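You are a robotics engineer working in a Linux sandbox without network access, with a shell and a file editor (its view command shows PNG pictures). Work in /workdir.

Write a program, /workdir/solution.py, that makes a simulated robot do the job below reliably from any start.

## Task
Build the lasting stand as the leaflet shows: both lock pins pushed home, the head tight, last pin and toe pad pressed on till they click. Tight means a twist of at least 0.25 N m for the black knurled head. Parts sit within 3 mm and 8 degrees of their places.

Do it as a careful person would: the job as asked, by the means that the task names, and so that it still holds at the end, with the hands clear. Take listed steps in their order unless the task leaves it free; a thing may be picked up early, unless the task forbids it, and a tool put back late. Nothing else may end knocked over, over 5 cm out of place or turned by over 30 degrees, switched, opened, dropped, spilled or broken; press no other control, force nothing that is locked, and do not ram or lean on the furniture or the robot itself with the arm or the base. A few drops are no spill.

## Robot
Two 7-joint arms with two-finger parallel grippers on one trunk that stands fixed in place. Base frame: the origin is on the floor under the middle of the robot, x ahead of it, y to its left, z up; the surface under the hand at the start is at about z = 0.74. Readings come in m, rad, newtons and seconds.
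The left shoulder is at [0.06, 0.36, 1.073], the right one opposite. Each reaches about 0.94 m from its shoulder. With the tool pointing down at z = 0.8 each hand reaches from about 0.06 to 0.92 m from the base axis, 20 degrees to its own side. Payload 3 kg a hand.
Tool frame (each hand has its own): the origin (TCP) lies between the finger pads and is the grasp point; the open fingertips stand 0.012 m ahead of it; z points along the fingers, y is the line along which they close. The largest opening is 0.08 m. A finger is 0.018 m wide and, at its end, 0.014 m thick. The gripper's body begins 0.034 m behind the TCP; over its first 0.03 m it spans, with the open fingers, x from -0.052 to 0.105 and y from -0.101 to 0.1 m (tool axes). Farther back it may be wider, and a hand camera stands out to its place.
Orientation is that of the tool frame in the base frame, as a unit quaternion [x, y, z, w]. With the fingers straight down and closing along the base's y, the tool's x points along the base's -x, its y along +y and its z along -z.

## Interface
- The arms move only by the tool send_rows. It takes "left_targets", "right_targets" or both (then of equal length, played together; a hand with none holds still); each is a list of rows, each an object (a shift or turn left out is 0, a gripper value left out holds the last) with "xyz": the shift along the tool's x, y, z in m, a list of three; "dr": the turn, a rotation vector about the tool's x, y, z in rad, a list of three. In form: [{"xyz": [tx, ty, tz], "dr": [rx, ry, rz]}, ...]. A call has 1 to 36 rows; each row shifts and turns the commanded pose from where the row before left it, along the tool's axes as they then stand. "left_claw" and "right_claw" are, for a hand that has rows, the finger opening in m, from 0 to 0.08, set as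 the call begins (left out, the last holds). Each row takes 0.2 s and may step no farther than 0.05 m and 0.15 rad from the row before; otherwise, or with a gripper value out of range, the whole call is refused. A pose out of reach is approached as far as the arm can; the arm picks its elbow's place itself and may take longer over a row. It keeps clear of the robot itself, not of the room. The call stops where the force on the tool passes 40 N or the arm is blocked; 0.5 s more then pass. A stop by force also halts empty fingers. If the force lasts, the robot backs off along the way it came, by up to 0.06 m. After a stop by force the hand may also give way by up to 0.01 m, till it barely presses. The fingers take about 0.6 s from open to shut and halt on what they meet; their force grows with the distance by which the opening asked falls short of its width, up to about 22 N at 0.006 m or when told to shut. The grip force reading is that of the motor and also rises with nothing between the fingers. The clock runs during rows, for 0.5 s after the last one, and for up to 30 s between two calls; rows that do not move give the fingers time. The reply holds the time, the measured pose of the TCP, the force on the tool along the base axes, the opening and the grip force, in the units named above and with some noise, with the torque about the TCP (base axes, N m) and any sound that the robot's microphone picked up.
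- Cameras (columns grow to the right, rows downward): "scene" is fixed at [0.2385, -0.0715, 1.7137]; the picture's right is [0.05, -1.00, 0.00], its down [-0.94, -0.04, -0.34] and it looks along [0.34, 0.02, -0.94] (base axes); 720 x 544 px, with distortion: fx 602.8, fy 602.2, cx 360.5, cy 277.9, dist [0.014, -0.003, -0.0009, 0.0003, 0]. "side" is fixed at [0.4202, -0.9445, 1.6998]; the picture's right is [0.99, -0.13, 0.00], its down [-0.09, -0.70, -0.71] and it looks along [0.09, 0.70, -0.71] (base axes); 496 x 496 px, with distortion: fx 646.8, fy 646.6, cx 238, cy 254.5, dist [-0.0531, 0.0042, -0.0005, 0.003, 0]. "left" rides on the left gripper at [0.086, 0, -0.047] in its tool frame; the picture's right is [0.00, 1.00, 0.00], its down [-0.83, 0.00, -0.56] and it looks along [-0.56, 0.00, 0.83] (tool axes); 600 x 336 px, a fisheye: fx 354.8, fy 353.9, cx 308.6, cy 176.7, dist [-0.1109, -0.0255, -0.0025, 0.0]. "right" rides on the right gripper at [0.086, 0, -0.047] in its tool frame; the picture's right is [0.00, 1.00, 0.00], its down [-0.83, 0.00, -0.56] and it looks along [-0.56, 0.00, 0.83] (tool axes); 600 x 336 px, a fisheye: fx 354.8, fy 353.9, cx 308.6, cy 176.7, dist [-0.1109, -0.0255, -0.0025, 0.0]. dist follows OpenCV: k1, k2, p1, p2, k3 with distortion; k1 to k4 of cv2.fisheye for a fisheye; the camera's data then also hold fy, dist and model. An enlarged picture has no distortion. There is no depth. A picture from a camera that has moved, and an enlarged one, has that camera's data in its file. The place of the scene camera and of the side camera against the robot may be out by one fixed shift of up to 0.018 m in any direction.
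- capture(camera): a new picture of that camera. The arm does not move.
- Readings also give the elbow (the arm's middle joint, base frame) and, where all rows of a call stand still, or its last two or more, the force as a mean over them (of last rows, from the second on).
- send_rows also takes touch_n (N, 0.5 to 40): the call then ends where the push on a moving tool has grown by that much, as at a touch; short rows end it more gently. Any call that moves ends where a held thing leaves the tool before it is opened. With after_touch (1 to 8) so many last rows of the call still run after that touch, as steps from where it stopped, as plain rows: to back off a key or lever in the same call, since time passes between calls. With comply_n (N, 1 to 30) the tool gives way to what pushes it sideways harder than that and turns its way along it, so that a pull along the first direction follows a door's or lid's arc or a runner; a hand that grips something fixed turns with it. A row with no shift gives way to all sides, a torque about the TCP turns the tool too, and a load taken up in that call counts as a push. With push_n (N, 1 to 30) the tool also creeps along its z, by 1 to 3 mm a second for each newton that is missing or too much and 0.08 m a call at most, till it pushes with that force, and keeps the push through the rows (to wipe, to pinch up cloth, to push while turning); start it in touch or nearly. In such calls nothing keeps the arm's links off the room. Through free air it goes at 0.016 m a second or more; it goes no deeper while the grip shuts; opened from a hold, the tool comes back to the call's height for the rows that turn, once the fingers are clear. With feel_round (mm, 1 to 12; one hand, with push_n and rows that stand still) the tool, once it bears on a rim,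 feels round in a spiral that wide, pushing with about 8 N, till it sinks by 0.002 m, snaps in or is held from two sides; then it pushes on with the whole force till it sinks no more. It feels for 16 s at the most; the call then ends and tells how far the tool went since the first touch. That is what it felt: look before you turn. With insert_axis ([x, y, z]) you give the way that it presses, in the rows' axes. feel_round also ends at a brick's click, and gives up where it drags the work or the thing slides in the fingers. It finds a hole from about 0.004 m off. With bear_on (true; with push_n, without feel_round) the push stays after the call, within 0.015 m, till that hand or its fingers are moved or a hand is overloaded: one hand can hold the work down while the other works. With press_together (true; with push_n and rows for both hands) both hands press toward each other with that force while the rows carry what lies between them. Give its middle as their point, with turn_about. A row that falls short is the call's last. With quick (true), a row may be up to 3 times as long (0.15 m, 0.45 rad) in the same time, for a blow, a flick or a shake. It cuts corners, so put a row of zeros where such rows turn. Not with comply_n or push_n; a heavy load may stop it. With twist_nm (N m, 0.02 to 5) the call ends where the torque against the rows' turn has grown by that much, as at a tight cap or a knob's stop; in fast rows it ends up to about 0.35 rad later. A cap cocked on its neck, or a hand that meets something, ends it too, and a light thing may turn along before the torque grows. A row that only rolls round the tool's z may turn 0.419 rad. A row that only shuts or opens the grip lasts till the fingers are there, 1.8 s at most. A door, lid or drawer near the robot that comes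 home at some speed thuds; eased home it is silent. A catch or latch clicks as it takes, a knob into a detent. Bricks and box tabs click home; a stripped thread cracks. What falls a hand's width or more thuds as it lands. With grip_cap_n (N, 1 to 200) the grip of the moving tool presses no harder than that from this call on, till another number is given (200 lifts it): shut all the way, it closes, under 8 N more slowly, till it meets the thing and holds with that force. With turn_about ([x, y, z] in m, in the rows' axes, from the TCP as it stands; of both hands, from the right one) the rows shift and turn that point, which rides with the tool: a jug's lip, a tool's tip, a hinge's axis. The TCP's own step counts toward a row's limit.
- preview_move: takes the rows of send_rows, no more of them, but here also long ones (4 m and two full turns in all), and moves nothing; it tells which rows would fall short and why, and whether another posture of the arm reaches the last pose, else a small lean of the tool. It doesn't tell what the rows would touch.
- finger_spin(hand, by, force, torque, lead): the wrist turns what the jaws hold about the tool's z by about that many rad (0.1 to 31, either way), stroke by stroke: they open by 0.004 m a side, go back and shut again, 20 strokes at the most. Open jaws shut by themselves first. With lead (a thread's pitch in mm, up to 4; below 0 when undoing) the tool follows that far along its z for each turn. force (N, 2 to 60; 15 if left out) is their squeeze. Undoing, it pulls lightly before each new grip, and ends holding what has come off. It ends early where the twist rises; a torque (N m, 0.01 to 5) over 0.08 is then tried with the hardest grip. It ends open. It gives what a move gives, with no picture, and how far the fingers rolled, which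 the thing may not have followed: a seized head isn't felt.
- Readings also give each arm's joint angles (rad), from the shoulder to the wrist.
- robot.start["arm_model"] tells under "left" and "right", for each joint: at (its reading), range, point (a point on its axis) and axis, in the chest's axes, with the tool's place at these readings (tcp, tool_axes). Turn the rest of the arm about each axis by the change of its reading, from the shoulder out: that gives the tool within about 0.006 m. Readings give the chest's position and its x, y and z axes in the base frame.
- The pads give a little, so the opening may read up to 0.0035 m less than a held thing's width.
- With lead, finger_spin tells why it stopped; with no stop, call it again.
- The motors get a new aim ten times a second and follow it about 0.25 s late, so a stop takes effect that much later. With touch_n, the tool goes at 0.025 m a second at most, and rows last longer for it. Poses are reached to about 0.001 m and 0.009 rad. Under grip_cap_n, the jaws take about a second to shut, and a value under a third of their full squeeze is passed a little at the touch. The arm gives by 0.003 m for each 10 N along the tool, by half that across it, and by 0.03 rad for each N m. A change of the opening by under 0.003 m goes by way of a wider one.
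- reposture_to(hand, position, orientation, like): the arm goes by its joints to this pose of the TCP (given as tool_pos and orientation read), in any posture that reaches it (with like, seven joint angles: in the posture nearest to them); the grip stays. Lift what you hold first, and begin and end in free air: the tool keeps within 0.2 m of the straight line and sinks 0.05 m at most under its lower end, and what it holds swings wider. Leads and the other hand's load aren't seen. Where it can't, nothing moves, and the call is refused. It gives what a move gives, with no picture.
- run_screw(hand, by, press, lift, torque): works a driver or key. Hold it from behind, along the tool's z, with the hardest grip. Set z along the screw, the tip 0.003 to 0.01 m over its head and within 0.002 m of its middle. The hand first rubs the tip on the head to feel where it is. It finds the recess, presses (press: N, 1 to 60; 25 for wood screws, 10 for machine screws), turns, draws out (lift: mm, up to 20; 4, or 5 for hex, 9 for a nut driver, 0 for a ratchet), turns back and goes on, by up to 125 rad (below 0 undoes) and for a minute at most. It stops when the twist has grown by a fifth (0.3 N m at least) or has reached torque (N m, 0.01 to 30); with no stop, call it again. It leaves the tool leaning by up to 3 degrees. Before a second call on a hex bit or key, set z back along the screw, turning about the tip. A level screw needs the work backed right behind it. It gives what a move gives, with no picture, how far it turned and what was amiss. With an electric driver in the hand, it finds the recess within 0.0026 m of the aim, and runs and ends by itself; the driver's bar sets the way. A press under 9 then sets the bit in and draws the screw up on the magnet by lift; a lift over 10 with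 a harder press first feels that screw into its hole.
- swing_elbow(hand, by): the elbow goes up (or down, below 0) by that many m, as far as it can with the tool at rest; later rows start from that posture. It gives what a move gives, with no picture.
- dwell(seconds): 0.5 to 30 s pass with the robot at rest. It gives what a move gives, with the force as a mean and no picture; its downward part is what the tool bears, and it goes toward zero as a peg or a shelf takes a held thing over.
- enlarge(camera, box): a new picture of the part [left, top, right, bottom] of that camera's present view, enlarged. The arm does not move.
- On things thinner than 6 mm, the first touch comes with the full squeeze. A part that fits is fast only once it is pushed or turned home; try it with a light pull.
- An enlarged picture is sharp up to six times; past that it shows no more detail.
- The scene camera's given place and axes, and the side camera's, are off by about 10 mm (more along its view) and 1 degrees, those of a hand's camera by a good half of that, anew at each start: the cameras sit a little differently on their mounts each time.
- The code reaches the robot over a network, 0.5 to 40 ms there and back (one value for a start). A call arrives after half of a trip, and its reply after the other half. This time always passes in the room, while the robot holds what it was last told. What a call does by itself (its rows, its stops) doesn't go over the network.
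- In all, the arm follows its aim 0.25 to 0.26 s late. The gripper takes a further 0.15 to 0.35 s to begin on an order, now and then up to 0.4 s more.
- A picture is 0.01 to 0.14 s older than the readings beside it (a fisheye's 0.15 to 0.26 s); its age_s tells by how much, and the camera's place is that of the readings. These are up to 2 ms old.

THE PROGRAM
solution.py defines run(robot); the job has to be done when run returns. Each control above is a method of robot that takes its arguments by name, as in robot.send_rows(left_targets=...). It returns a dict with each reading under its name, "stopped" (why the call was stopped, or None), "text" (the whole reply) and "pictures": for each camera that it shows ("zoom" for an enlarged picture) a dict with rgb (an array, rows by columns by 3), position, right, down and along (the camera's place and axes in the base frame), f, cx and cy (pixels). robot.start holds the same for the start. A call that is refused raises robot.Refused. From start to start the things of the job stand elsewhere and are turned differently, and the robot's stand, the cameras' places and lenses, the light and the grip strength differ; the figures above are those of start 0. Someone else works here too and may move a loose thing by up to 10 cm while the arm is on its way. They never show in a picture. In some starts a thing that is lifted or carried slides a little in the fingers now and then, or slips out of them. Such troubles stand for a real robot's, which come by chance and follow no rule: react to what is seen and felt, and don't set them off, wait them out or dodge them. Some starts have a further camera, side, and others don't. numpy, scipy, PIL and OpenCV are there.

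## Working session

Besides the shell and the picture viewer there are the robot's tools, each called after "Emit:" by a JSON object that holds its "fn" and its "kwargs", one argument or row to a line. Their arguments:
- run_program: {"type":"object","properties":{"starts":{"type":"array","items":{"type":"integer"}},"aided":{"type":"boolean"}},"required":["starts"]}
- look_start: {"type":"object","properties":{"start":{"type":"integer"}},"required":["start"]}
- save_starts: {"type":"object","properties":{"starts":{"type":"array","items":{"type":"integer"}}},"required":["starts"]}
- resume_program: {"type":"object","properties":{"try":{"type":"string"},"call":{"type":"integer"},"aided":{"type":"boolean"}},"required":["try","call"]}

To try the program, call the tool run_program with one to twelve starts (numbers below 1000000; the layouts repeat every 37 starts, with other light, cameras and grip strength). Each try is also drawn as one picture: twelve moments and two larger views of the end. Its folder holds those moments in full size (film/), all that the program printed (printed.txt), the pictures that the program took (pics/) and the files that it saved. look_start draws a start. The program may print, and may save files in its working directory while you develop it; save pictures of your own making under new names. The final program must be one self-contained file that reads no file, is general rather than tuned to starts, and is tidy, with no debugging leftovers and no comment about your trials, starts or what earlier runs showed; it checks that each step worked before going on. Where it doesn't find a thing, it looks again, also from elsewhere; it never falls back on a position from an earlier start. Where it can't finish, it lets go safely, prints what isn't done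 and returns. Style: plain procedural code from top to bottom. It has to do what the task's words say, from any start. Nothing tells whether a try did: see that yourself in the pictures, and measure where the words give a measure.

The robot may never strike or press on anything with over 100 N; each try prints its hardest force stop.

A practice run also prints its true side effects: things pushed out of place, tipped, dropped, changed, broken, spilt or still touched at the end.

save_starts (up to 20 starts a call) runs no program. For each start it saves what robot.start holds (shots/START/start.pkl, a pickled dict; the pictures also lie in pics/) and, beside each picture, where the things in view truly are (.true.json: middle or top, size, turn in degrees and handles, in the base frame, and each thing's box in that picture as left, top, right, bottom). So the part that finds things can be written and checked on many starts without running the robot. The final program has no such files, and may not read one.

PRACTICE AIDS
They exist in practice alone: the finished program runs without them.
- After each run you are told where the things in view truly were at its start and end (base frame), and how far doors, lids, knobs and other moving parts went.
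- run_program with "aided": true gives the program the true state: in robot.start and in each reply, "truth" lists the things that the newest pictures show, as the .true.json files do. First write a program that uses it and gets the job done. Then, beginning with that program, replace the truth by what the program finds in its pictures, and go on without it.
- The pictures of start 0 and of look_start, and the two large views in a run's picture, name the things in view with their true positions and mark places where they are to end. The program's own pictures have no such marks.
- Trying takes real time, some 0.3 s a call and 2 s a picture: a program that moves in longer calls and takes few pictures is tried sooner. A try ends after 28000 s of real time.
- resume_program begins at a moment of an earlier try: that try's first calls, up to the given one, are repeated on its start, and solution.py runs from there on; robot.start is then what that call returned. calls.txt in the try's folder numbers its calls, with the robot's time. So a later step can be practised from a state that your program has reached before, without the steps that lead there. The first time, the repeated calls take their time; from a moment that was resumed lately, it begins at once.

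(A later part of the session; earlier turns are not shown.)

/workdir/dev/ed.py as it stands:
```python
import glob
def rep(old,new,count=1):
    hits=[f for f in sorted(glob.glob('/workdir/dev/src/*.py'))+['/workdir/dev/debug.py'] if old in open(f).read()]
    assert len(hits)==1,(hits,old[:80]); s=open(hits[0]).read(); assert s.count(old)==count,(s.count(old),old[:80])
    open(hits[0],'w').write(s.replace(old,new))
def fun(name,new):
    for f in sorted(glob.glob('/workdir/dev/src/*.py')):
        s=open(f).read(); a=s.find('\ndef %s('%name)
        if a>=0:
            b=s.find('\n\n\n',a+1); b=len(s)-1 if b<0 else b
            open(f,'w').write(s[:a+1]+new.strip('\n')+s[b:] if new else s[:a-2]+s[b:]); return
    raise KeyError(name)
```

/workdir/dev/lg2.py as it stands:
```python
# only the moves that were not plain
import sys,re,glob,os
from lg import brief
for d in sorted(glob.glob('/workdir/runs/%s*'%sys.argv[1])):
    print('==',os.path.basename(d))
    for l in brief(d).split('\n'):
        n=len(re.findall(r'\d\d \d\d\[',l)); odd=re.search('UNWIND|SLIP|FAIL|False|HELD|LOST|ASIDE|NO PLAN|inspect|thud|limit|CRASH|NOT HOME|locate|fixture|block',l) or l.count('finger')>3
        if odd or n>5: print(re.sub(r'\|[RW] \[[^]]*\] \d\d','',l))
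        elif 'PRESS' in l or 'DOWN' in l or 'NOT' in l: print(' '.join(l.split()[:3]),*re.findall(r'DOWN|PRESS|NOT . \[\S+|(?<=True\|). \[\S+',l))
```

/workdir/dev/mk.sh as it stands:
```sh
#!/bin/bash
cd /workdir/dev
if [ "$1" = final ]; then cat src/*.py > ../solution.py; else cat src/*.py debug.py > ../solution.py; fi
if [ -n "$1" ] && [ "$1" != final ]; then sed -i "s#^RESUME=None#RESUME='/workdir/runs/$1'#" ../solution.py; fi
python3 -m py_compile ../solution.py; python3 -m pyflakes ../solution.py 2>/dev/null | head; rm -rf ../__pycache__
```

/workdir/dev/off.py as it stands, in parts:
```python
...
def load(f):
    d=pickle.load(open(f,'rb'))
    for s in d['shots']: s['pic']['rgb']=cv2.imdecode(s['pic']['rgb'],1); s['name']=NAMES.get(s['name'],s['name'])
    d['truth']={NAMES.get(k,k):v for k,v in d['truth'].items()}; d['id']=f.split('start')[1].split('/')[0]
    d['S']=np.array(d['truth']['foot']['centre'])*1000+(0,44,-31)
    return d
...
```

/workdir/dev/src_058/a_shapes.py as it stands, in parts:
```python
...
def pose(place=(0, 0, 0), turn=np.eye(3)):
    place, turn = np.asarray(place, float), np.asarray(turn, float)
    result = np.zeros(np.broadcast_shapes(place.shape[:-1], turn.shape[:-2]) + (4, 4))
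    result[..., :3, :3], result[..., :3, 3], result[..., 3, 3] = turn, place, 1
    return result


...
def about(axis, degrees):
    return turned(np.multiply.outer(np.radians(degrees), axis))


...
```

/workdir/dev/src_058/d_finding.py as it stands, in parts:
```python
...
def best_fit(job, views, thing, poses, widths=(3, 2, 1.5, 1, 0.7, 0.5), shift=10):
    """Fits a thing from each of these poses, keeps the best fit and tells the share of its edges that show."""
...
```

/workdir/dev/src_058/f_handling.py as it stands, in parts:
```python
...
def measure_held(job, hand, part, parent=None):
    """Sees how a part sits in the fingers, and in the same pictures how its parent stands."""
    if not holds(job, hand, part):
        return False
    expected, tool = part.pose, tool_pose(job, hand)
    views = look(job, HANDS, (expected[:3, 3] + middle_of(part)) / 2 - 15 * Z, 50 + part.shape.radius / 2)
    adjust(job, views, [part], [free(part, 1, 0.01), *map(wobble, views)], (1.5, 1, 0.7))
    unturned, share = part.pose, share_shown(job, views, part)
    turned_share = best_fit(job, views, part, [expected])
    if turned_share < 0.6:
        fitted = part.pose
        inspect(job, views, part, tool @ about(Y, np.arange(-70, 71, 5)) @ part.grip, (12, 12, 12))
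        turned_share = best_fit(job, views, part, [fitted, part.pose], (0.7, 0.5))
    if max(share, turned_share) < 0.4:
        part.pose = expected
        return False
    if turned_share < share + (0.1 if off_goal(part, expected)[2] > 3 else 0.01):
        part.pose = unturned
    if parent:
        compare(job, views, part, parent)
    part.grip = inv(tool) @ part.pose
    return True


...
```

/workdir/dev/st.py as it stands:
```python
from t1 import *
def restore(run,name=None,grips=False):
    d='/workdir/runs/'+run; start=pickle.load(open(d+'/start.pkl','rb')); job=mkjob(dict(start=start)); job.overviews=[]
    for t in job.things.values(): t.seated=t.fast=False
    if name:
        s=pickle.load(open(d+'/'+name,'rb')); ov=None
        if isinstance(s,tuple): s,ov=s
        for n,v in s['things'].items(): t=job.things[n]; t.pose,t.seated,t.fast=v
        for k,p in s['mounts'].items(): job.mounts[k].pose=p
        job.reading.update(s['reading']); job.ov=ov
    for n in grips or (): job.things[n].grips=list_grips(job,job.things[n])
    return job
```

Emit:
{"fn": "run_program", "kwargs": {
  "starts": [191,192,193,194,195,196,197,198,200,201,202,203]
}}

```text
start 191: the program ran to its end; ended at 973 s after 666 calls; force stops 0; side effects: none; picture: runs/058_start191/film.png
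truly, at the start (base frame, m): steel column middle [0.833, 0.141, 0.823], turned 66.0 degrees; red lock pin middle [0.625, -0.07, 0.765], turned -90.0 degrees; yellow tack holder middle [0.644, 0.303, 0.765], turned -60.0 degrees; brass height ring middle [0.827, 0.499, 0.753], turned 161.0 degrees; blue toe arm middle [0.511, 0.017, 0.759], turned -86.0 degrees; square toe post middle [0.79, -0.08, 0.801], turned -90.0 degrees; white lock pin middle [0.62, -0.14, 0.765], turned -90.0 degrees; black knurled head middle [0.825, 0.057, 0.77], turned -97.0 degrees; steel last pin middle [0.79, -0.18, 0.792], turned -90.0 degrees; rubber toe pad middle [0.864, -0.175, 0.76], turned 100.0 degrees; green cast foot middle [0.725, 0.121, 0.785], turned -90.0 degrees; stand kit board middle [0.705, 0.12, 0.759], turned -90.0 degrees; black heel top piece middle [0.807, -0.307, 0.759], turned 0.0 degrees; orange heel lift middle [0.803, -0.388, 0.758], turned 0.0 degrees; stand leaflet middle [0.999, 0.278, 0.873], turned -97.0 degrees
truly, at the end (base frame, m): steel column middle [0.726, 0.164, 0.846], turned 90.0 degrees; red lock pin middle [0.706, 0.165, 0.799], turned -89.0 degrees; yellow tack holder middle [0.727, 0.201, 0.868], turned -91.0 degrees; brass height ring middle [0.726, 0.163, 0.872], turned -49.0 degrees; blue toe arm middle [0.726, 0.09, 0.898], turned -91.0 degrees; square toe post middle [0.725, 0.013, 0.928], turned -90.0 degrees; white lock pin middle [0.707, 0.013, 0.902], turned -90.0 degrees; black knurled head middle [0.726, 0.163, 0.916], turned -58.0 degrees; steel last pin middle [0.726, 0.162, 0.95], turned -115.0 degrees; rubber toe pad middle [0.725, 0.012, 0.977], turned 91.0 degrees
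The stand is built.

start 192: the program ran to its end; ended at 955 s after 680 calls; force stops 0; side effects: none; picture: runs/058_start192/film.png
truly, at the start (base frame, m): steel column middle [0.825, 0.33, 0.823], turned -11.0 degrees; red lock pin middle [0.625, -0.17, 0.765], turned -90.0 degrees; yellow tack holder middle [0.603, 0.233, 0.765], turned 111.0 degrees; brass height ring middle [0.716, 0.397, 0.753], turned -81.0 degrees; blue toe arm middle [0.603, 0.017, 0.775], turned -90.0 degrees; square toe post middle [0.79, -0.18, 0.801], turned -90.0 degrees; white lock pin middle [0.62, -0.24, 0.765], turned -90.0 degrees; black knurled head middle [0.767, -0.128, 0.77], turned -18.0 degrees; steel last pin middle [0.79, -0.28, 0.792], turned -90.0 degrees; rubber toe pad middle [0.875, -0.285, 0.757], turned 75.0 degrees; green cast foot middle [0.725, 0.021, 0.785], turned -90.0 degrees; stand kit board middle [0.705, 0.02, 0.759], turned -90.0 degrees
truly, at the end (base frame, m): steel column middle [0.726, 0.064, 0.846], turned 92.0 degrees; red lock pin middle [0.707, 0.065, 0.8], turned -89.0 degrees; yellow tack holder middle [0.725, 0.101, 0.868], turned -89.0 degrees; brass height ring middle [0.726, 0.063, 0.872], turned 93.0 degrees; blue toe arm middle [0.726, -0.01, 0.898], turned -90.0 degrees; square toe post middle [0.726, -0.087, 0.928], turned -90.0 degrees; white lock pin middle [0.708, -0.087, 0.902], turned -88.0 degrees; black knurled head middle [0.726, 0.063, 0.916], turned 165.0 degrees; steel last pin middle [0.726, 0.062, 0.95], turned -159.0 degrees; rubber toe pad middle [0.726, -0.088, 0.977], turned 90.0 degrees
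The stand is built.

start 193: the program ran to its end; ended at 866 s after 571 calls; force stops 0; side effects: none; picture: runs/058_start193/film.png
truly, at the start (base frame, m): steel column middle [0.734, 0.084, 0.823], turned 146.0 degrees; red lock pin middle [0.525, -0.12, 0.765], turned -90.0 degrees; yellow tack holder middle [0.539, 0.372, 0.765], turned -37.0 degrees; brass height ring middle [0.692, 0.414, 0.76], turned 143.0 degrees; blue toe arm middle [0.486, 0.174, 0.775], turned 90.0 degrees; square toe post middle [0.69, -0.13, 0.801], turned -90.0 degrees; white lock pin middle [0.52, -0.19, 0.765], turned -90.0 degrees; black knurled head middle [0.75, -0.082, 0.77], turned 12.0 degrees; steel last pin middle [0.69, -0.23, 0.792], turned -90.0 degrees; rubber toe pad middle [0.594, -0.193, 0.763], turned -170.0 degrees; green cast foot middle [0.625, 0.071, 0.785], turned -90.0 degrees; black heel top piece middle [0.707, -0.357, 0.759], turned 0.0 degrees; stand kit board middle [0.605, 0.07, 0.759], turned -90.0 degrees; left-foot cork filler middle [0.814, -0.356, 0.757], turned 0.0 degrees; stand leaflet middle [0.895, 0.202, 0.873], turned -94.0 degrees; orange heel lift middle [0.703, -0.438, 0.758], turned 0.0 degrees
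truly, at the end (base frame, m): steel column middle [0.625, 0.114, 0.846], turned 90.0 degrees; red lock pin middle [0.606, 0.115, 0.799], turned -89.0 degrees; yellow tack holder middle [0.626, 0.15, 0.868], turned -91.0 degrees; brass height ring middle [0.625, 0.113, 0.872], turned -163.0 degrees; blue toe arm middle [0.624, 0.04, 0.898], turned -91.0 degrees; square toe post middle [0.623, -0.038, 0.928], turned -92.0 degrees; white lock pin middle [0.604, -0.037, 0.902], turned -92.0 degrees; black knurled head middle [0.625, 0.113, 0.916], turned 165.0 degrees; steel last pin middle [0.625, 0.112, 0.95], turned 51.0 degrees; rubber toe pad middle [0.623, -0.039, 0.977], turned 88.0 degrees; orange heel lift middle [0.703, -0.438, 0.758], turned 0.0 degrees; black heel top piece middle [0.707, -0.357, 0.759], turned 0.0 degrees
The stand is built.

start 194: the program ran to its end; ended at 942 s after 729 calls; force stops 0; side effects: none; picture: runs/058_start194/film.png
truly, at the start (base frame, m): steel column middle [0.418, 0.173, 0.809], turned -62.0 degrees; red lock pin middle [0.525, -0.17, 0.765], turned -90.0 degrees; yellow tack holder middle [0.635, 0.343, 0.765], turned 125.0 degrees; brass height ring middle [0.728, 0.207, 0.76], turned 98.0 degrees; blue toe arm middle [0.472, 0.026, 0.775], turned 110.0 degrees; square toe post middle [0.69, -0.18, 0.801], turned -90.0 degrees; white lock pin middle [0.52, -0.24, 0.765], turned -90.0 degrees; black knurled head middle [0.634, -0.36, 0.762], turned -175.0 degrees; steel last pin middle [0.69, -0.28, 0.792], turned -90.0 degrees; rubber toe pad middle [0.767, -0.12, 0.759], turned -42.0 degrees; stand kit board middle [0.605, 0.02, 0.759], turned -90.0 degrees; green cast foot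 middle [0.625, 0.021, 0.785], turned -90.0 degrees; black heel top piece middle [0.708, -0.407, 0.759], turned 0.0 degrees; stand leaflet middle [0.9, 0.156, 0.873], turned -88.0 degrees; orange heel lift middle [0.703, -0.488, 0.758], turned 0.0 degrees; left-foot cork filler middle [0.814, -0.406, 0.757], turned 0.0 degrees
truly, at the end (base frame, m): steel column middle [0.625, 0.064, 0.846], turned -90.0 degrees; red lock pin middle [0.606, 0.065, 0.799], turned -89.0 degrees; yellow tack holder middle [0.626, 0.101, 0.868], turned -90.0 degrees; brass height ring middle [0.626, 0.063, 0.872], turned 36.0 degrees; blue toe arm middle [0.626, -0.01, 0.898], turned -90.0 degrees; square toe post middle [0.626, -0.087, 0.928], turned -90.0 degrees; white lock pin middle [0.606, -0.086, 0.902], turned -90.0 degrees; black knurled head middle [0.626, 0.063, 0.916], turned -29.0 degrees; steel last pin middle [0.626, 0.062, 0.95], turned 161.0 degrees; rubber toe pad middle [0.626, -0.088, 0.977], turned -90.0 degrees; orange heel lift middle [0.703, -0.488, 0.758], turned 0.0 degrees; black heel top piece middle [0.708, -0.407, 0.759], turned 0.0 degrees
The stand is built.

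start 195: the program ran to its end; ended at 913 s after 662 calls; force stops 0; side effects: none; picture: runs/058_start195/film.png
truly, at the start (base frame, m): steel column middle [0.557, 0.314, 0.823], turned -89.0 degrees; red lock pin middle [0.625, -0.12, 0.765], turned -90.0 degrees; yellow tack holder middle [0.63, 0.342, 0.765], turned -90.0 degrees; brass height ring middle [0.7, 0.373, 0.76], turned 162.0 degrees; blue toe arm middle [0.56, 0.158, 0.775], turned 69.0 degrees; square toe post middle [0.79, -0.13, 0.801], turned -90.0 degrees; white lock pin middle [0.62, -0.19, 0.765], turned -90.0 degrees; black knurled head middle [0.629, -0.328, 0.758], turned 5.0 degrees; steel last pin middle [0.79, -0.23, 0.792], turned -90.0 degrees; rubber toe pad middle [0.731, -0.269, 0.763], turned 77.0 degrees; green cast foot middle [0.725, 0.071, 0.785], turned -90.0 degrees; stand kit board middle [0.705, 0.07, 0.759], turned -90.0 degrees
truly, at the end (base frame, m): steel column middle [0.726, 0.111, 0.846], turned -89.0 degrees; red lock pin middle [0.707, 0.112, 0.799], turned -92.0 degrees; yellow tack holder middle [0.726, 0.147, 0.868], turned -90.0 degrees; brass height ring middle [0.727, 0.11, 0.872], turned -52.0 degrees; blue toe arm middle [0.727, 0.037, 0.898], turned -90.0 degrees; square toe post middle [0.726, -0.04, 0.928], turned -91.0 degrees; white lock pin middle [0.708, -0.04, 0.902], turned -90.0 degrees; black knurled head middle [0.726, 0.11, 0.916], turned -13.0 degrees; steel last pin middle [0.726, 0.109, 0.95], turned -120.0 degrees; rubber toe pad middle [0.726, -0.042, 0.977], turned -89.0 degrees
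The stand is built.

start 196: the program ran to its end; ended at 1065 s after 694 calls; force stops 0; side effects: none; picture: runs/058_start196/film.png
truly, at the start (base frame, m): steel column middle [0.82, 0.083, 0.823], turned 78.0 degrees; red lock pin middle [0.625, -0.12, 0.765], turned -90.0 degrees; yellow tack holder middle [0.668, 0.338, 0.765], turned 13.0 degrees; brass height ring middle [0.724, 0.441, 0.755], turned 63.0 degrees; blue toe arm middle [0.555, 0.193, 0.775], turned -89.0 degrees; square toe post middle [0.79, -0.13, 0.801], turned -90.0 degrees; white lock pin middle [0.62, -0.19, 0.765], turned -90.0 degrees; black knurled head middle [0.84, -0.207, 0.77], turned -32.0 degrees; steel last pin middle [0.79, -0.23, 0.792], turned -90.0 degrees; rubber toe pad middle [0.823, -0.001, 0.763], turned 13.0 degrees; green cast foot middle [0.725, 0.071, 0.785], turned -90.0 degrees; stand kit board middle [0.705, 0.07, 0.759], turned -90.0 degrees; black heel top piece middle [0.807, -0.357, 0.759], turned 0.0 degrees; orange heel lift middle [0.803, -0.438, 0.758], turned 0.0 degrees
truly, at the end (base frame, m): steel column middle [0.726, 0.115, 0.846], turned 92.0 degrees; red lock pin middle [0.707, 0.115, 0.8], turned -87.0 degrees; yellow tack holder middle [0.725, 0.152, 0.868], turned -88.0 degrees; brass height ring middle [0.727, 0.115, 0.872], turned -172.0 degrees; blue toe arm middle [0.733, 0.041, 0.898], turned -85.0 degrees; square toe post middle [0.74, -0.036, 0.928], turned -85.0 degrees; white lock pin middle [0.721, -0.037, 0.902], turned -84.0 degrees; black knurled head middle [0.727, 0.114, 0.916], turned -179.0 degrees; steel last pin middle [0.727, 0.113, 0.95], turned -167.0 degrees; rubber toe pad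 middle [0.74, -0.037, 0.977], turned -84.0 degrees
The stand is built.

start 197: the program ran to its end; ended at 827 s after 556 calls; force stops 0; side effects: none; picture: runs/058_start197/film.png
truly, at the start (base frame, m): steel column middle [0.679, 0.418, 0.823], turned 170.0 degrees; red lock pin middle [0.475, -0.12, 0.765], turned -90.0 degrees; yellow tack holder middle [0.402, 0.378, 0.765], turned -35.0 degrees; brass height ring middle [0.528, 0.215, 0.76], turned -167.0 degrees; blue toe arm middle [0.453, 0.067, 0.775], turned -90.0 degrees; square toe post middle [0.64, -0.13, 0.801], turned -90.0 degrees; white lock pin middle [0.47, -0.19, 0.765], turned -90.0 degrees; black knurled head middle [0.369, -0.179, 0.756], turned -67.0 degrees; steel last pin middle [0.64, -0.23, 0.792], turned -90.0 degrees; rubber toe pad middle [0.368, -0.033, 0.749], turned 16.0 degrees; green cast foot middle [0.575, 0.071, 0.785], turned -90.0 degrees; stand kit board middle [0.555, 0.07, 0.759], turned -90.0 degrees; black heel top piece middle [0.657, -0.357, 0.759], turned 0.0 degrees; stand leaflet middle [0.872, 0.174, 0.873], turned -103.0 degrees
truly, at the end (base frame, m): steel column middle [0.575, 0.114, 0.846], turned -90.0 degrees; red lock pin middle [0.556, 0.115, 0.799], turned -89.0 degrees; yellow tack holder middle [0.575, 0.15, 0.868], turned -90.0 degrees; brass height ring middle [0.575, 0.113, 0.872], turned 96.0 degrees; blue toe arm middle [0.574, 0.04, 0.898], turned -91.0 degrees; square toe post middle [0.574, -0.038, 0.928], turned -91.0 degrees; white lock pin middle [0.555, -0.037, 0.902], turned -90.0 degrees; black knurled head middle [0.575, 0.113, 0.916], turned -8.0 degrees; steel last pin middle [0.575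, 0.112, 0.95], turned -7.0 degrees; rubber toe pad middle [0.574, -0.039, 0.977], turned 89.0 degrees; black heel top piece middle [0.657, -0.357, 0.759], turned 0.0 degrees; orange heel lift middle [0.653, -0.438, 0.758], turned 0.0 degrees; cream heel lift middle [0.733, -0.438, 0.758], turned 0.0 degrees; left-foot cork filler middle [0.764, -0.356, 0.757], turned 0.0 degrees
The stand is built.

start 198: the program ran to its end; ended at 967 s after 667 calls; force stops 0; side effects: none; picture: runs/058_start198/film.png
truly, at the start (base frame, m): steel column middle [0.554, 0.282, 0.823], turned 84.0 degrees; red lock pin middle [0.575, -0.12, 0.765], turned -90.0 degrees; yellow tack holder middle [0.478, 0.189, 0.751], turned 88.0 degrees; brass height ring middle [0.589, 0.344, 0.76], turned 129.0 degrees; blue toe arm middle [0.777, 0.008, 0.775], turned -93.0 degrees; square toe post middle [0.74, -0.13, 0.801], turned -90.0 degrees; white lock pin middle [0.57, -0.19, 0.765], turned -90.0 degrees; black knurled head middle [0.63, -0.221, 0.77], turned -175.0 degrees; steel last pin middle [0.74, -0.23, 0.792], turned -90.0 degrees; rubber toe pad middle [0.625, -0.285, 0.763], turned 19.0 degrees; green cast foot middle [0.675, 0.071, 0.785], turned -90.0 degrees; black heel top piece middle [0.757, -0.357, 0.759], turned 0.0 degrees; stand kit board middle [0.655, 0.07, 0.759], turned -90.0 degrees; orange heel lift middle [0.753, -0.438, 0.758], turned 0.0 degrees; left-foot cork filler middle [0.863, -0.357, 0.757], turned 0.0 degrees; cream heel lift middle [0.833, -0.438, 0.758], turned 0.0 degrees
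truly, at the end (base frame, m): steel column middle [0.675, 0.114, 0.846], turned 90.0 degrees; red lock pin middle [0.656, 0.115, 0.799], turned 88.0 degrees; yellow tack holder middle [0.676, 0.151, 0.868], turned -92.0 degrees; brass height ring middle [0.675, 0.115, 0.872], turned -106.0 degrees; blue toe arm middle [0.674, 0.04, 0.898], turned -91.0 degrees; square toe post middle [0.673, -0.037, 0.928], turned 89.0 degrees; white lock pin middle [0.654, -0.036, 0.902], turned -90.0 degrees; black knurled head middle [0.675, 0.113, 0.916], turned 110.0 degrees; steel last pin middle [0.675, 0.112, 0.95], turned -132.0 degrees; rubber toe pad middle [0.673, -0.038, 0.977], turned 90.0 degrees; orange heel lift middle [0.753, -0.438, 0.758], turned 0.0 degrees; black heel top piece middle [0.757, -0.357, 0.759], turned 0.0 degrees
The stand is built.

start 200: the program ran to its end; ended at 1044 s after 738 calls; force stops 0; side effects: none; picture: runs/058_start200/film.png
truly, at the start (base frame, m): steel column middle [0.542, 0.477, 0.823], turned -38.0 degrees; red lock pin middle [0.475, -0.07, 0.765], turned -90.0 degrees; yellow tack holder middle [0.39, 0.409, 0.761], turned 118.0 degrees; brass height ring middle [0.662, 0.46, 0.76], turned 146.0 degrees; blue toe arm middle [0.445, 0.233, 0.775], turned -91.0 degrees; square toe post middle [0.64, -0.08, 0.801], turned -90.0 degrees; white lock pin middle [0.47, -0.14, 0.765], turned -90.0 degrees; black knurled head middle [0.567, -0.029, 0.77], turned -14.0 degrees; steel last pin middle [0.64, -0.18, 0.792], turned -90.0 degrees; rubber toe pad middle [0.534, -0.263, 0.757], turned 142.0 degrees; stand kit board middle [0.555, 0.12, 0.759], turned -90.0 degrees; green cast foot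 middle [0.575, 0.121, 0.785], turned -90.0 degrees; black heel top piece middle [0.657, -0.307, 0.759], turned 0.0 degrees
truly, at the end (base frame, m): steel column middle [0.576, 0.164, 0.846], turned 90.0 degrees; red lock pin middle [0.557, 0.164, 0.8], turned -89.0 degrees; yellow tack holder middle [0.575, 0.2, 0.868], turned -87.0 degrees; brass height ring middle [0.576, 0.163, 0.872], turned 169.0 degrees; blue toe arm middle [0.576, 0.089, 0.898], turned -91.0 degrees; square toe post middle [0.575, 0.012, 0.928], turned 89.0 degrees; white lock pin middle [0.556, 0.013, 0.902], turned -90.0 degrees; black knurled head middle [0.577, 0.162, 0.916], turned 156.0 degrees; steel last pin middle [0.577, 0.161, 0.95], turned -67.0 degrees; rubber toe pad middle [0.575, 0.011, 0.977], turned -91.0 degrees; black heel top piece middle [0.657, -0.307, 0.759], turned 0.0 degrees; orange heel lift middle [0.653, -0.388, 0.758], turned 0.0 degrees; cream heel lift middle [0.733, -0.388, 0.758], turned 0.0 degrees; left-foot cork filler middle [0.764, -0.306, 0.757], turned 0.0 degrees
The stand is built.

start 201: the program ran to its end; ended at 892 s after 641 calls; force stops 0; side effects: none; picture: runs/058_start201/film.png
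truly, at the start (base frame, m): steel column middle [0.577, 0.119, 0.823], turned -101.0 degrees; red lock pin middle [0.475, -0.22, 0.765], turned -90.0 degrees; yellow tack holder middle [0.48, 0.235, 0.765], turned 35.0 degrees; brass height ring middle [0.663, 0.242, 0.76], turned 175.0 degrees; blue toe arm middle [0.412, 0.05, 0.775], turned 103.0 degrees; square toe post middle [0.64, -0.23, 0.801], turned -90.0 degrees; white lock pin middle [0.47, -0.29, 0.765], turned -90.0 degrees; black knurled head middle [0.367, -0.096, 0.756], turned 67.0 degrees; steel last pin middle [0.64, -0.33, 0.792], turned -90.0 degrees; rubber toe pad middle [0.38, -0.202, 0.756], turned -131.0 degrees; stand kit board middle [0.555, -0.03, 0.759], turned -90.0 degrees; green cast foot middle [0.575, -0.029, 0.785], turned -90.0 degrees; black heel top piece middle [0.657, -0.457, 0.759], turned 0.0 degrees; orange heel lift middle [0.653, -0.538, 0.758], turned 0.0 degrees; stand leaflet middle [0.871, 0.058, 0.873], turned -101.0 degrees; left-foot cork filler middle [0.763, -0.457, 0.757], turned 0.0 degrees
truly, at the end (base frame, m): steel column middle [0.575, 0.014, 0.846], turned -90.0 degrees; red lock pin middle [0.556, 0.015, 0.799], turned -89.0 degrees; yellow tack holder middle [0.576, 0.05, 0.868], turned -90.0 degrees; brass height ring middle [0.576, 0.013, 0.872], turned -107.0 degrees; blue toe arm middle [0.575, -0.06, 0.898], turned -91.0 degrees; square toe post middle [0.575, -0.137, 0.928], turned -90.0 degrees; white lock pin middle [0.556, -0.137, 0.902], turned -91.0 degrees; black knurled head middle [0.576, 0.012, 0.916], turned 154.0 degrees; steel last pin middle [0.576, 0.012, 0.95], turned -176.0 degrees; rubber toe pad middle [0.575, -0.138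, 0.977], turned 91.0 degrees; black heel top piece middle [0.657, -0.457, 0.759], turned 0.0 degrees; orange heel lift middle [0.653, -0.538, 0.758], turned 0.0 degrees; cream heel lift middle [0.733, -0.538, 0.758], turned 0.0 degrees; left-foot cork filler middle [0.763, -0.457, 0.757], turned 0.0 degrees
The stand is built.

start 202: the program ran to its end; ended at 884 s after 625 calls; force stops 0; side effects: none; picture: runs/058_start202/film.png
truly, at the start (base frame, m): steel column middle [0.696, 0.381, 0.823], turned 125.0 degrees; red lock pin middle [0.575, -0.07, 0.765], turned -90.0 degrees; yellow tack holder middle [0.594, 0.441, 0.765], turned 11.0 degrees; brass height ring middle [0.609, 0.298, 0.76], turned -101.0 degrees; blue toe arm middle [0.514, 0.062, 0.775], turned -57.0 degrees; square toe post middle [0.74, -0.08, 0.801], turned -90.0 degrees; white lock pin middle [0.57, -0.14, 0.765], turned -90.0 degrees; black knurled head middle [0.826, -0.004, 0.756], turned 173.0 degrees; steel last pin middle [0.74, -0.18, 0.792], turned -90.0 degrees; rubber toe pad middle [0.672, -0.227, 0.763], turned -140.0 degrees; green cast foot middle [0.675, 0.121, 0.785], turned -90.0 degrees; stand kit board middle [0.655, 0.12, 0.759], turned -90.0 degrees; black heel top piece middle [0.757, -0.307, 0.759], turned 0.0 degrees; stand leaflet middle [0.982, 0.258, 0.873], turned -95.0 degrees
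truly, at the end (base frame, m): steel column middle [0.674, 0.16, 0.846], turned 91.0 degrees; red lock pin middle [0.655, 0.161, 0.799], turned -89.0 degrees; yellow tack holder middle [0.673, 0.197, 0.868], turned -89.0 degrees; brass height ring middle [0.674, 0.159, 0.872], turned -117.0 degrees; blue toe arm middle [0.674, 0.086, 0.898], turned -90.0 degrees; square toe post middle [0.675, 0.009, 0.928], turned -90.0 degrees; white lock pin middle [0.656, 0.009, 0.902], turned -89.0 degrees; black knurled head middle [0.675, 0.159, 0.916], turned 105.0 degrees; steel last pin middle [0.675, 0.158, 0.95], turned -71.0 degrees; rubber toe pad middle [0.675, 0.008, 0.977], turned 90.0 degrees; orange heel lift middle [0.753, -0.388, 0.758], turned 0.0 degrees; black heel top piece middle [0.757, -0.307, 0.759], turned 0.0 degrees
The stand is built.

start 203: the program ran to its end; ended at 958 s after 629 calls; force stops 0; side effects: none; picture: runs/058_start203/film.png
truly, at the start (base frame, m): steel column middle [0.742, -0.098, 0.823], turned -26.0 degrees; red lock pin middle [0.525, -0.17, 0.765], turned -90.0 degrees; yellow tack holder middle [0.444, 0.211, 0.762], turned 117.0 degrees; brass height ring middle [0.564, 0.225, 0.76], turned 82.0 degrees; blue toe arm middle [0.503, 0.017, 0.775], turned -90.0 degrees; square toe post middle [0.69, -0.18, 0.801], turned -90.0 degrees; white lock pin middle [0.52, -0.24, 0.765], turned -90.0 degrees; black knurled head middle [0.626, -0.376, 0.758], turned 9.0 degrees; steel last pin middle [0.69, -0.28, 0.792], turned -90.0 degrees; rubber toe pad middle [0.782, -0.187, 0.756], turned 128.0 degrees; green cast foot middle [0.625, 0.021, 0.785], turned -90.0 degrees; stand kit board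 middle [0.605, 0.02, 0.759], turned -90.0 degrees; black heel top piece middle [0.708, -0.407, 0.759], turned 0.0 degrees; stand leaflet middle [0.935, 0.132, 0.873], turned -97.0 degrees; orange heel lift middle [0.703, -0.488, 0.758], turned 0.0 degrees
truly, at the end (base frame, m): steel column middle [0.625, 0.064, 0.846], turned 90.0 degrees; red lock pin middle [0.605, 0.066, 0.799], turned -91.0 degrees; yellow tack holder middle [0.625, 0.101, 0.868], turned -90.0 degrees; brass height ring middle [0.625, 0.063, 0.872], turned 120.0 degrees; blue toe arm middle [0.625, -0.01, 0.898], turned -91.0 degrees; square toe post middle [0.624, -0.087, 0.928], turned -91.0 degrees; white lock pin middle [0.605, -0.087, 0.902], turned -90.0 degrees; black knurled head middle [0.625, 0.063, 0.916], turned -21.0 degrees; steel last pin middle [0.625, 0.062, 0.95], turned -81.0 degrees; rubber toe pad middle [0.624, -0.089, 0.977], turned 90.0 degrees; orange heel lift middle [0.703, -0.488, 0.758], turned 0.0 degrees; black heel top piece middle [0.708, -0.407, 0.759], turned 0.0 degrees
The stand is built.
```

```bash
cd /workdir/dev; grep -h -E "UNW" ../runs/058_*/log.txt | cut -c1-100; grep -c -E "LOST|left the|thud" ../runs/058_*/log.txt
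```

```text
  743   UNWIND left [-1.5 -0.9  2.5  1.5 -0.1  0.7 -1.8] 
  755   UNWOUND left [-0.   0.1  0.   1.8 -0.   1.1  0. ]
../runs/058_start191/log.txt:0
../runs/058_start192/log.txt:1
../runs/058_start193/log.txt:0
../runs/058_start194/log.txt:0
../runs/058_start195/log.txt:0
../runs/058_start196/log.txt:1
../runs/058_start197/log.txt:0
../runs/058_start198/log.txt:0
../runs/058_start200/log.txt:1
../runs/058_start201/log.txt:0
../runs/058_start202/log.txt:0
../runs/058_start203/log.txt:0
```

```bash
cd /workdir/dev && python3 lg2.py 058 | cut -c1-900
```

```text
== 058_start191
47 head left DOWN
388 arm left DOWN
456 arm left [0 -37.3 14.4] w22 5>5:77 70[51.2 1 0.6]|79 74[24 1.1 0.6]|78 74[23.2 0.2 0.1]|l 2.00 |78 74[17 0.2 0.2]|l 2.33 |l 2.33 |l 2.33 |l 2.33 |l 2.33 |l 2.33 |81 69[13.8 0.1 4.1]|80 72[13.7 0.5 0.1]|l 2.67 |79 75[0.9 0.4 0.2]|HOME arm [2.3 0.3 3.7] 94|
853 white pin NOT W [5 NOT W [5
901 white pin PRESS W [1
== 058_start192
223 head right DOWN
269 holder left [0 29.2 15] w24 5>5:l SLIP|travel False left [-60.9 69.9 -42.9] joints [0.2 0.5 0.1 1.9 -0.1 0.8 0.6] dev [-0.1 -0.2 0.1 0.4 -0.1 -0.2 -1.3]|
462 head left NOT R [5.8 NOT R [5.8
686 red pin PRESS R [1.1
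820 white pin NOT W [2.2 NOT W [2.2
875 white pin PRESS W [1
901 pad right [0 -10.3 16.9] w30 14>30:82 85[19.2 4.8 3.2]|88 85[12.4 0.4 1.9]|r 5.00 |88 84[7.8 3.6 3.1]|87 86[12.2 1 0.4]|88 87[11.5 0.1 0.5]|r 5.83 snap|87 83[-0 0.7 0.5]|HOME pad [-0.7 0.1 0.1] 89|
== 058_start193
144 red pin right [-10.4 0 18] w22 -30>-30:travel False right [0 0.3 0.6] joints [-0.4 0.5 0.9 2.5 -1.9 0.6 2.1] dev [-1.8 -0 1.6 -0.2 -2.2 0.8 1.5]|pick False 80 op 38.30 gf 10|
736 white pin NOT W [7.4 NOT W [7.4
791 white pin PRESS W [1
== 058_start194
inspect last pin 54 [65 -345 38]|inspect last pin 16 [-3 -462 19]|inspect last pin 31 [-114 -306 10]|inspect last pin 08 [213 -375 -5]|inspect last pin 13 [-56 -663 -5]|inspect last pin 25 [153 -183 10]|inspect last pin 08 [-128 -648 -5]|locate last pin [67 -344 37] z[0 0 1] 34|inspect white pin 60 [-108 -306 11]|inspect white pin 14 [-2 -549 -1]|inspect white pin 03 [276 -270 -1]|inspect white pin 07 [-59 -654 -4]|inspect white pin 06 [216 -378 -4]|inspect white pin 14 [303 -315 8]|locate white pin [-105 -306 11] z[0.7 0.7 -0] 00|inspect last pin 55 [67 -344 37]|inspect last pin 07 [213 -375 -5]|inspect last pin 14 [-56 -663 -5]|inspect last pin 03 [-128 -648 -5]|inspect last pin 07 [285 -282 -5]|inspect last pin 07 [303 -330 10]|inspect last pin 08 [-186 -390 -5]|locate last pin [67 -344 37] z[0 0 1] 53|
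48 column right [0 0 109] w18 -0>-0:91 86[50.7 0.2 0.6]|90 87[42.8 0.7 0.5]|r 6.00 |89 86[0.7 0.3 0.5]|HOME column [-0.1 0.9 0.7] 86|inspect last pin 56 [67 -344 37]|inspect last pin 06 [303 -321 10]|inspect last pin 07 [213 -375 -5]|inspect last pin 08 [-189 -366 -5]|inspect last pin 04 [-125 -645 -5]|inspect last pin 12 [-44 -528 -5]|inspect last pin 07 [-186 -414 -5]|locate last pin [64 -347 39] z[-0 0 1] 35|
255 holder left DOWN
796 white pin left [4.9 4.9 17.8] w22 40>40:pick False 77 op 37.90 gf 10|inspect white pin 59 [-105 -304 10]|inspect white pin 59 [-105 -306 11]|inspect white pin 60 [-108 -306 11]|inspect white pin 12 [300 -321 11]|inspect white pin 10 [-189 -411 -4]|inspect white pin 07 [-198 -39 11]|inspect white pin 13 [-2 -549 -1]|inspect white pin 13 [-11 -498 11]|locate white pin [-105 -306 11] z[-1 -0 -0] 59|
== 058_start195
199 holder left NOT R [3.7 NOT R [3.7
281 red pin PRESS R [0.9
358 arm left [-0 -38.1 17.8] w22 10>10:pick False 04 op 38.40 gf 00|inspect arm 24 [-167 46 14]|
450 head right DOWN
== 058_start196
215 pad right DOWN
276 holder left [0 29.2 15] w24 5>5:l SLIP|travel False left [-44 164.5 -146.9] joints [0.2 0.6 -0.1 2 0.1 0.5 -2.2] dev [-0.1 0 -0.1 0.4 0 -0.5 -4.1]|
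515 head right DOWN
562 head left NOT R [4.9 NOT R [4.9
769 red pin PRESS R [0.8
910 white pin right [7.8 -0 16.5] w22 30>30:68 91[37.3 0.5 1.1]|69 89[25.5 1.4 2.4]|69 88[25.9 0.4 0.5]|r 2.00 |67 87[23.7 0.7 0.6]|r 2.10 |r 2.10 |r 2.10 |r 2.10 |r 2.10 |r 2.10 |r 2.10 |r 2.10 |r 2.10 |r 2.10 |r 2.10 |r 2.10 |79 80[23.3 5 5.5]|80 88[26.4 0.5 0.3]|r 2.20 |71 85[0.9 0.2 0.4]|
== 058_start197
47 ring right DOWN
== 058_start198
141 red pin right [-10.4 0 18] w22 -30>-30:travel False right [1.6 -1.5 0.2] joints [0.3 0.4 0.1 2.3 -1.8 0.3 2.1] dev [-0.9 -0.2 0.7 -0.2 -2 0.5 1.5]|pick False 82 op 38.30 gf 20|
232 holder right DOWN
293 holder left NOT R [7.6 NOT R [7.6
353 red pin PRESS R [0.9
870 pad right [-0 0 15] w30 -1>1:pick False 11 op 46.10 gf 10|inspect pad 28 [-43 -416 9]|
888 pad right NOT W [2 NOT W [2
933 white pin PRESS W [1.1
== 058_start200
48 head left DOWN
261 holder right DOWN
323 holder right [0 29.2 15] w24 5>5:pick False 11 op 39.80 gf 10|inspect holder 39 [-56 -218 16]|
395 ring left [0 0 15] w40 -0>-0:l SLIP|travel False left [53.4 180.5 -79] joints [0.2 0.4 -0.2 2.2 0.1 0.6 -0.8] dev [-0.1 0.2 -0.2 -0 0.1 -0.1 -0.2]|
559 head left NOT R [3.7 NOT R [3.6
773 red pin PRESS R [0.8
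907 white pin left [0 -7.8 16.5] w22 30>30:74 93[38.5 2 3.7]|82 94[27.1 2.7 3.2]|82 93[25 0.4 0.4]|l 2.00 |83 92[20.1 0.7 0.5]|80 90[15.4 0.9 0.1]|l 2.20 |57 90[5 0.2 0.7]|NOT W [4.7 1 4.5] 78|NOT W [4.7 1.1 4.5] 80|
966 white pin PRESS W [1
== 058_start201
189 holder right [0 29.2 15] w24 5>5:pick False 05 op 39.90 gf 10|inspect holder 09 [-97 227 25]|
408 head left [0 0 19] w37 -2>0:88 67[18.7 1.4 0.5]|87 73[8.6 0.4 0.2]|l 4.00 |88 68[5.1 0.8 0.3]|l sank|89 73[-0.2 1.6 0.9]|finger l None op 57.2 18.50|finger l the grip shut on nothing op 37.6 00|finger l None op 57.3 15.71|finger l TIGHT op 57.8 3.75|HOME head [-0.1 0.8 0.1] 78|
734 white pin left [7.4 0 17.2] w22 35>35:UNWIND left [-1.5 -0.9 2.5 1.5 -0.1 0.7 -1.8]|UNWOUND left [-0 0.1 0 1.8 -0 1.1 0]|84 93[37 1 0.3]|85 91[25.4 0.2 0.3]|l 2.00 |83 92[18.5 0.6 0.1]|l 2.10 |84 92[13.7 0.9 0.3]|l 2.20 |62 92[5.3 0.4 0.5]|NOT W [5.2 1 4.5] 74|NOT W [5.3 1 4.6] 74|
805 white pin PRESS W [1
== 058_start202
47 head right DOWN
225 holder left NOT R [3 NOT R [3
314 red pin PRESS R [0.7
756 white pin NOT W [2 NOT W [2
809 white pin PRESS W [1
== 058_start203
47 pad right DOWN
244 holder right DOWN
472 head right DOWN
826 white pin NOT W [8.6 NOT W [8.7
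878 white pin PRESS W [1
```

```bash
cd /workdir/dev && python3 - <<'EOF'
from st import *
import glob
for d in sorted(glob.glob('/workdir/runs/058_*'))+sorted(glob.glob('/workdir/runs/048_*')):
    s=pickle.load(open(sorted(glob.glob(d+'/st_*'))[-1],'rb'))['things']
    yaw=lambda T:(np.degrees(np.arctan2(T[1,0],T[0,0]))+90)%180-90
    F=s['foot'][0]
    ideal=F@pose((0,-150,130))
    print(d[-3:],'foot %.1f col %.1f arm %.1f'%tuple(yaw(s[n][0]) for n in('foot','column','arm')),'post vs foot',(inv(ideal)@s['post'][0])[:3,3])
EOF
python3 lg.py 058_start196 905 1000 | cut -c1-600; grep -E "^ +9[3-9][0-9]" ../runs/058_start196/log.txt | cut -c1-170 | head -30; ls ../runs/058_start196/v_09*
```

```text
191 foot -0.1 col -0.1 arm -0.5 post vs foot [-0.84 -1.7  -2.42]
192 foot 1.6 col 1.6 arm 0.0 post vs foot [-3.43 -1.76 -2.68]
193 foot -0.5 col -0.5 arm -1.0 post vs foot [-1.02  1.88 -3.04]
194 foot -0.1 col -0.1 arm -0.7 post vs foot [ 0.87  0.04 -2.85]
195 foot 0.7 col 0.7 arm -0.2 post vs foot [-3.29 -2.61 -2.15]
196 foot 2.3 col 2.3 arm 5.0 post vs foot [ 6.65 -3.12 -2.57]
197 foot 0.1 col 0.1 arm -0.5 post vs foot [-1.37 -0.18 -2.26]
198 foot -0.5 col -0.5 arm -1.0 post vs foot [-1.91 -2.17 -2.67]
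200 foot 0.4 col 0.4 arm -1.1 post vs foot [-2.4  -0.17 -2.9 ]
201 foot -0.2 col -0.2 arm -0.8 post vs foot [-0.53 -2.87 -3.02]
202 foot 0.4 col 0.4 arm -0.4 post vs foot [-0.99  0.25 -2.4 ]
203 foot 0.1 col 0.1 arm -0.5 post vs foot [-2.24 -4.12 -2.55]
167 foot -0.0 col -0.0 arm -0.4 post vs foot [-1.8  -2.47 -2.93]
168 foot 0.1 col 0.1 arm -0.3 post vs foot [-1.42 -1.17 -2.49]
169 foot -0.4 col -0.4 arm -0.7 post vs foot [-0.32 -1.91 -3.3 ]
170 foot -0.8 col -0.8 arm -0.7 post vs foot [ 1.17 -1.47 -1.31]
171 foot -0.4 col -0.4 arm -0.9 post vs foot [-0.98  0.32 -1.77]
172 foot 0.0 col 0.1 arm -1.2 post vs foot [-4.19 -3.06 -2.63]
173 foot -0.0 col -0.0 arm -0.6 post vs foot [ 0.19 -2.77 -2.95]
174 foot 0.0 col 0.0 arm -1.1 post vs foot [-3.87 -4.16 -2.07]
175 foot 1.0 col 1.0 arm 0.5 post vs foot [-0.57 -2.21 -2.29]
176 foot 0.1 col 0.1 arm -0.8 post vs foot [-2.01 -1.46 -2.83]
178 foot -0.1 col -0.1 arm -1.2 post vs foot [-2.8   0.94 -3.06]
199 foot -1.2 col -1.2 arm -1.5 post vs foot [-1.23 -2.46 -2.53]
== 058_start196 HOME post [-0.1 0.5 1.6] 83|R [1 1.6 3.2] 80|
910 white pin right [7.8 -0 16.5] w22 30>30:68 91[37.3 0.5 1.1]|69 89[25.5 1.4 2.4]|69 88[25.9 0.4 0.5]|r 2.00 |67 87[23.7 0.7 0.6]|r 2.10 |r 2.10 |r 2.10 |r 2.10 |r 2.10 |r 2.10 |r 2.10 |r 2.10 |r 2.10 |r 2.10 |r 2.10 |r 2.10 |79 80[23.3 5 5.5]|80 88[26.4 0.5 0.3]|
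  933   held sh 0.68 0.91 slid [ 0.6 -0.2  1.5] [-0.1  1.1  0. ] off [37.3  0.5  1.1] F [-0.1 -0.4  0. ]
  938   held sh 0.69 0.89 slid [-0.9 -0.   0.5] [0.9 2.4 0.9] off [25.5  1.4  2.4] F [ 0.2  0.1 -0.5]
  941   held sh 0.69 0.88 slid [ 0.  -0.1 -0. ] [-0.2  0.3 -0. ] off [25.9  0.4  0.5] F [ 0.  -0.5 -0.7]
  943      send_r r 2.00 stopped in row 8 (right hand F [-0.7  0.5 -0.3] op 21.0 
  943   held sh 0.67 0.87 slid [-0.2  0.   0.1] [-0.2 -0.2 -0. ] off [23.7  0.7  0.6] F [-0.7  0.5 -0.3]
  947      send_r r 2.10 stopped in row 9 (right hand F [-0.5 -0.5  0. ] op 21.0 
  951      send_r r 2.10 stopped in row 8 (right hand F [-1.1 -0.1  0.9] op 21.0 
  955      send_r r 2.10 stopped in row 7 (right hand F [-0.4  0.  -0.3] op 21.0 
  959      send_r r 2.10 stopped in row 10 (right han F [-1.  -0.1  0.2] op 21.0 
  964      send_r r 2.10 stopped in row 11 (right han F [-0.3 -0.2  0.2] op 21.0 
  968      send_r r 2.10 stopped in row 10 (right han F [-0.7 -0.5 -0.5] op 21.0 
  972      send_r r 2.10 stopped in row 9 (right hand F [ 0.4 -0.9 -0.4] op 21.0 
  976      send_r r 2.10 stopped in row 11 (right han F [ 0.  -0.6 -0.1] op 21.0 
  981      send_r r 2.10 stopped in row 12 (right han F [-0.7  0.1  0.5] op 21.0 
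  985      send_r r 2.10 stopped in row 9 (right hand F [-0.5  0.   1.1] op 21.0 
  989      send_r r 2.10 stopped in row 10 (right han F [-0.1  0.9 -0.2] op 21.0 
  993      send_r r 2.10 stopped in row 10 (right han F [ 0.   0.  -0.4] op 21.0 
  993   held sh 0.79 0.80 slid [ 0.9 -0.   0.3] [-0.6 -5.8 -0.1] off [23.3  5.   5.5] F [ 0.   0.  -0.4]
  997   held sh 0.80 0.88 slid [ 0.2  0.  -0.1] [ 0.4  0.1 -0.2] off [26.4  0.5  0.3] F [ 0.1  0.5 -0.5]
../runs/058_start196/v_0910_homepost.jpg
../runs/058_start196/v_0910_homeredpin.jpg
../runs/058_start196/v_0933_whitepin.jpg
../runs/058_start196/v_0938_whitepin.jpg
../runs/058_start196/v_0941_whitepin.jpg
../runs/058_start196/v_0943_whitepin.jpg
../runs/058_start196/v_0993_whitepin.jpg
../runs/058_start196/v_0997_whitepin.jpg
```

```bash
cd /workdir && grep -E " 94[0-3]\.[0-9] s" runs/058_start196/calls.txt; cat > solution.py <<'EOF'
def run(robot):
    robot.capture(camera="scene")
EOF
```

```text
589 940.4 s send_rows
590 941.5 s send_rows
591 941.5 s enlarge
592 941.6 s enlarge
593 943.8 s send_rows
594 943.8 s enlarge
595 943.9 s enlarge
```

View /workdir/runs/058_start196/v_0941_whitepin.jpg

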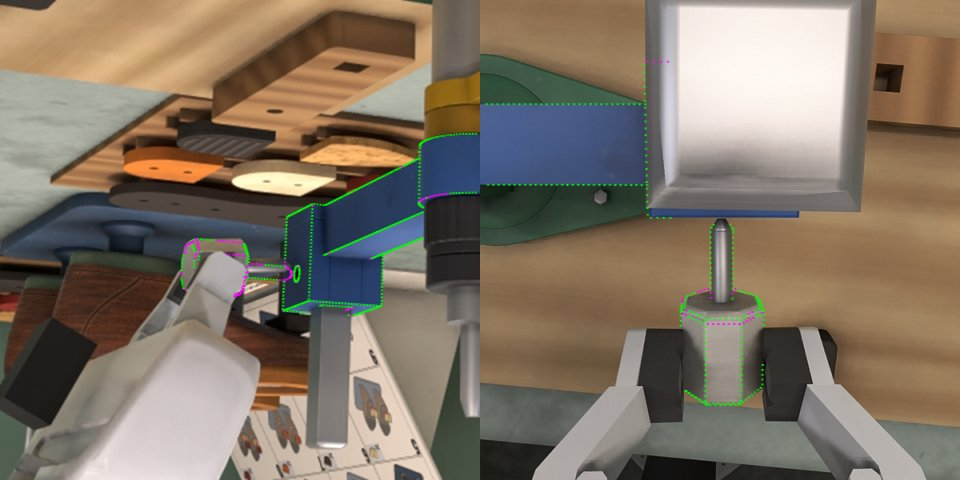

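```bash
cd /workdir/dev && grep -E " 9(09|1[0-9])\.[0-9] s" ../runs/058_start196/calls.txt | tail -4; ls ../runs/058_start196/st_09*; python3 - <<'EOF'
from ed import *
rep("turned_share = best_fit(job, views, part, [expected])","turned_share = best_fit(job, views, part, tool @ about(Y, [0, -6, 6]) @ part.grip)")
EOF
```

```text
569 912.8 s enlarge
570 912.9 s enlarge
571 912.9 s enlarge
572 918.1 s send_rows
../runs/058_start196/st_0910.pkl
```

Emit:
{"fn": "resume_program", "kwargs": {
  "try": "058_start196",
  "call": 590
}}

```text
start 196: the program ran to its end; ended at 942 s after 1 calls; force stops 0; side effects: jack catch is still touched; picture: runs/059_start196/film.png
truly, at the start (base frame, m): steel column middle [0.82, 0.083, 0.823], turned 78.0 degrees; red lock pin middle [0.625, -0.12, 0.765], turned -90.0 degrees; yellow tack holder middle [0.668, 0.338, 0.765], turned 13.0 degrees; brass height ring middle [0.724, 0.441, 0.755], turned 63.0 degrees; blue toe arm middle [0.555, 0.193, 0.775], turned -89.0 degrees; square toe post middle [0.79, -0.13, 0.801], turned -90.0 degrees; white lock pin middle [0.62, -0.19, 0.765], turned -90.0 degrees; black knurled head middle [0.84, -0.207, 0.77], turned -32.0 degrees; steel last pin middle [0.79, -0.23, 0.792], turned -90.0 degrees; rubber toe pad middle [0.823, -0.001, 0.763], turned 13.0 degrees; green cast foot middle [0.725, 0.071, 0.785], turned -90.0 degrees; stand kit board middle [0.705, 0.07, 0.759], turned -90.0 degrees; black heel top piece middle [0.807, -0.357, 0.759], turned 0.0 degrees; orange heel lift middle [0.803, -0.438, 0.758], turned 0.0 degrees
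truly, at the end (base frame, m): steel column middle [0.726, 0.115, 0.846], turned 92.0 degrees; red lock pin middle [0.707, 0.115, 0.8], turned -87.0 degrees; yellow tack holder middle [0.725, 0.152, 0.868], turned -88.0 degrees; brass height ring middle [0.726, 0.115, 0.872], turned -172.0 degrees; blue toe arm middle [0.732, 0.041, 0.898], turned -85.0 degrees; square toe post middle [0.738, -0.037, 0.928], turned -86.0 degrees; white lock pin middle [0.695, -0.039, 0.901], turned -85.0 degrees; black knurled head middle [0.726, 0.114, 0.916], turned -179.0 degrees; steel last pin middle [0.726, 0.113, 0.95], turned -167.0 degrees; rubber toe pad middle [0.593, -0.109, 0.763], turned 91.0 degrees; stand kit board middle [0.705, 0.07, 0.759], turned -90.0 degrees; green cast foot middle [0.728, 0.072, 0.785], turned -88.0 degrees; black heel top piece middle [0.807, -0.357, 0.759], turned 0.0 degrees; stand leaflet middle [1.025, 0.158, 0.873], turned -77.0 degrees; left-foot cork filler middle [0.914, -0.356, 0.757], turned 0.0 degrees; orange heel lift middle [0.803, -0.438, 0.758], turned 0.0 degrees
```

```bash
cd /workdir && dev/mk.sh 058_start196/st_0910.pkl; touch dev/STOP_pad
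```

```text
(no output)
```

Emit:
{"fn": "resume_program", "kwargs": {
  "try": "058_start196",
  "call": 571
}}

```text
start 196: the program ran to its end; ended at 991 s after 67 calls; force stops 0; side effects: none; picture: runs/060_start196/film.png
truly, at the start (base frame, m): steel column middle [0.82, 0.083, 0.823], turned 78.0 degrees; red lock pin middle [0.625, -0.12, 0.765], turned -90.0 degrees; yellow tack holder middle [0.668, 0.338, 0.765], turned 13.0 degrees; brass height ring middle [0.724, 0.441, 0.755], turned 63.0 degrees; blue toe arm middle [0.555, 0.193, 0.775], turned -89.0 degrees; square toe post middle [0.79, -0.13, 0.801], turned -90.0 degrees; white lock pin middle [0.62, -0.19, 0.765], turned -90.0 degrees; black knurled head middle [0.84, -0.207, 0.77], turned -32.0 degrees; steel last pin middle [0.79, -0.23, 0.792], turned -90.0 degrees; rubber toe pad middle [0.823, -0.001, 0.763], turned 13.0 degrees; green cast foot middle [0.725, 0.071, 0.785], turned -90.0 degrees; stand kit board middle [0.705, 0.07, 0.759], turned -90.0 degrees; black heel top piece middle [0.807, -0.357, 0.759], turned 0.0 degrees; orange heel lift middle [0.803, -0.438, 0.758], turned 0.0 degrees
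truly, at the end (base frame, m): steel column middle [0.726, 0.115, 0.846], turned 92.0 degrees; red lock pin middle [0.707, 0.115, 0.8], turned -87.0 degrees; yellow tack holder middle [0.725, 0.152, 0.868], turned -88.0 degrees; brass height ring middle [0.727, 0.115, 0.872], turned -172.0 degrees; blue toe arm middle [0.732, 0.041, 0.898], turned -85.0 degrees; square toe post middle [0.739, -0.036, 0.928], turned -86.0 degrees; white lock pin middle [0.72, -0.037, 0.902], turned -86.0 degrees; black knurled head middle [0.726, 0.114, 0.916], turned -179.0 degrees; steel last pin middle [0.726, 0.113, 0.95], turned -167.0 degrees; rubber toe pad middle [0.593, -0.109, 0.763], turned 91.0 degrees
```

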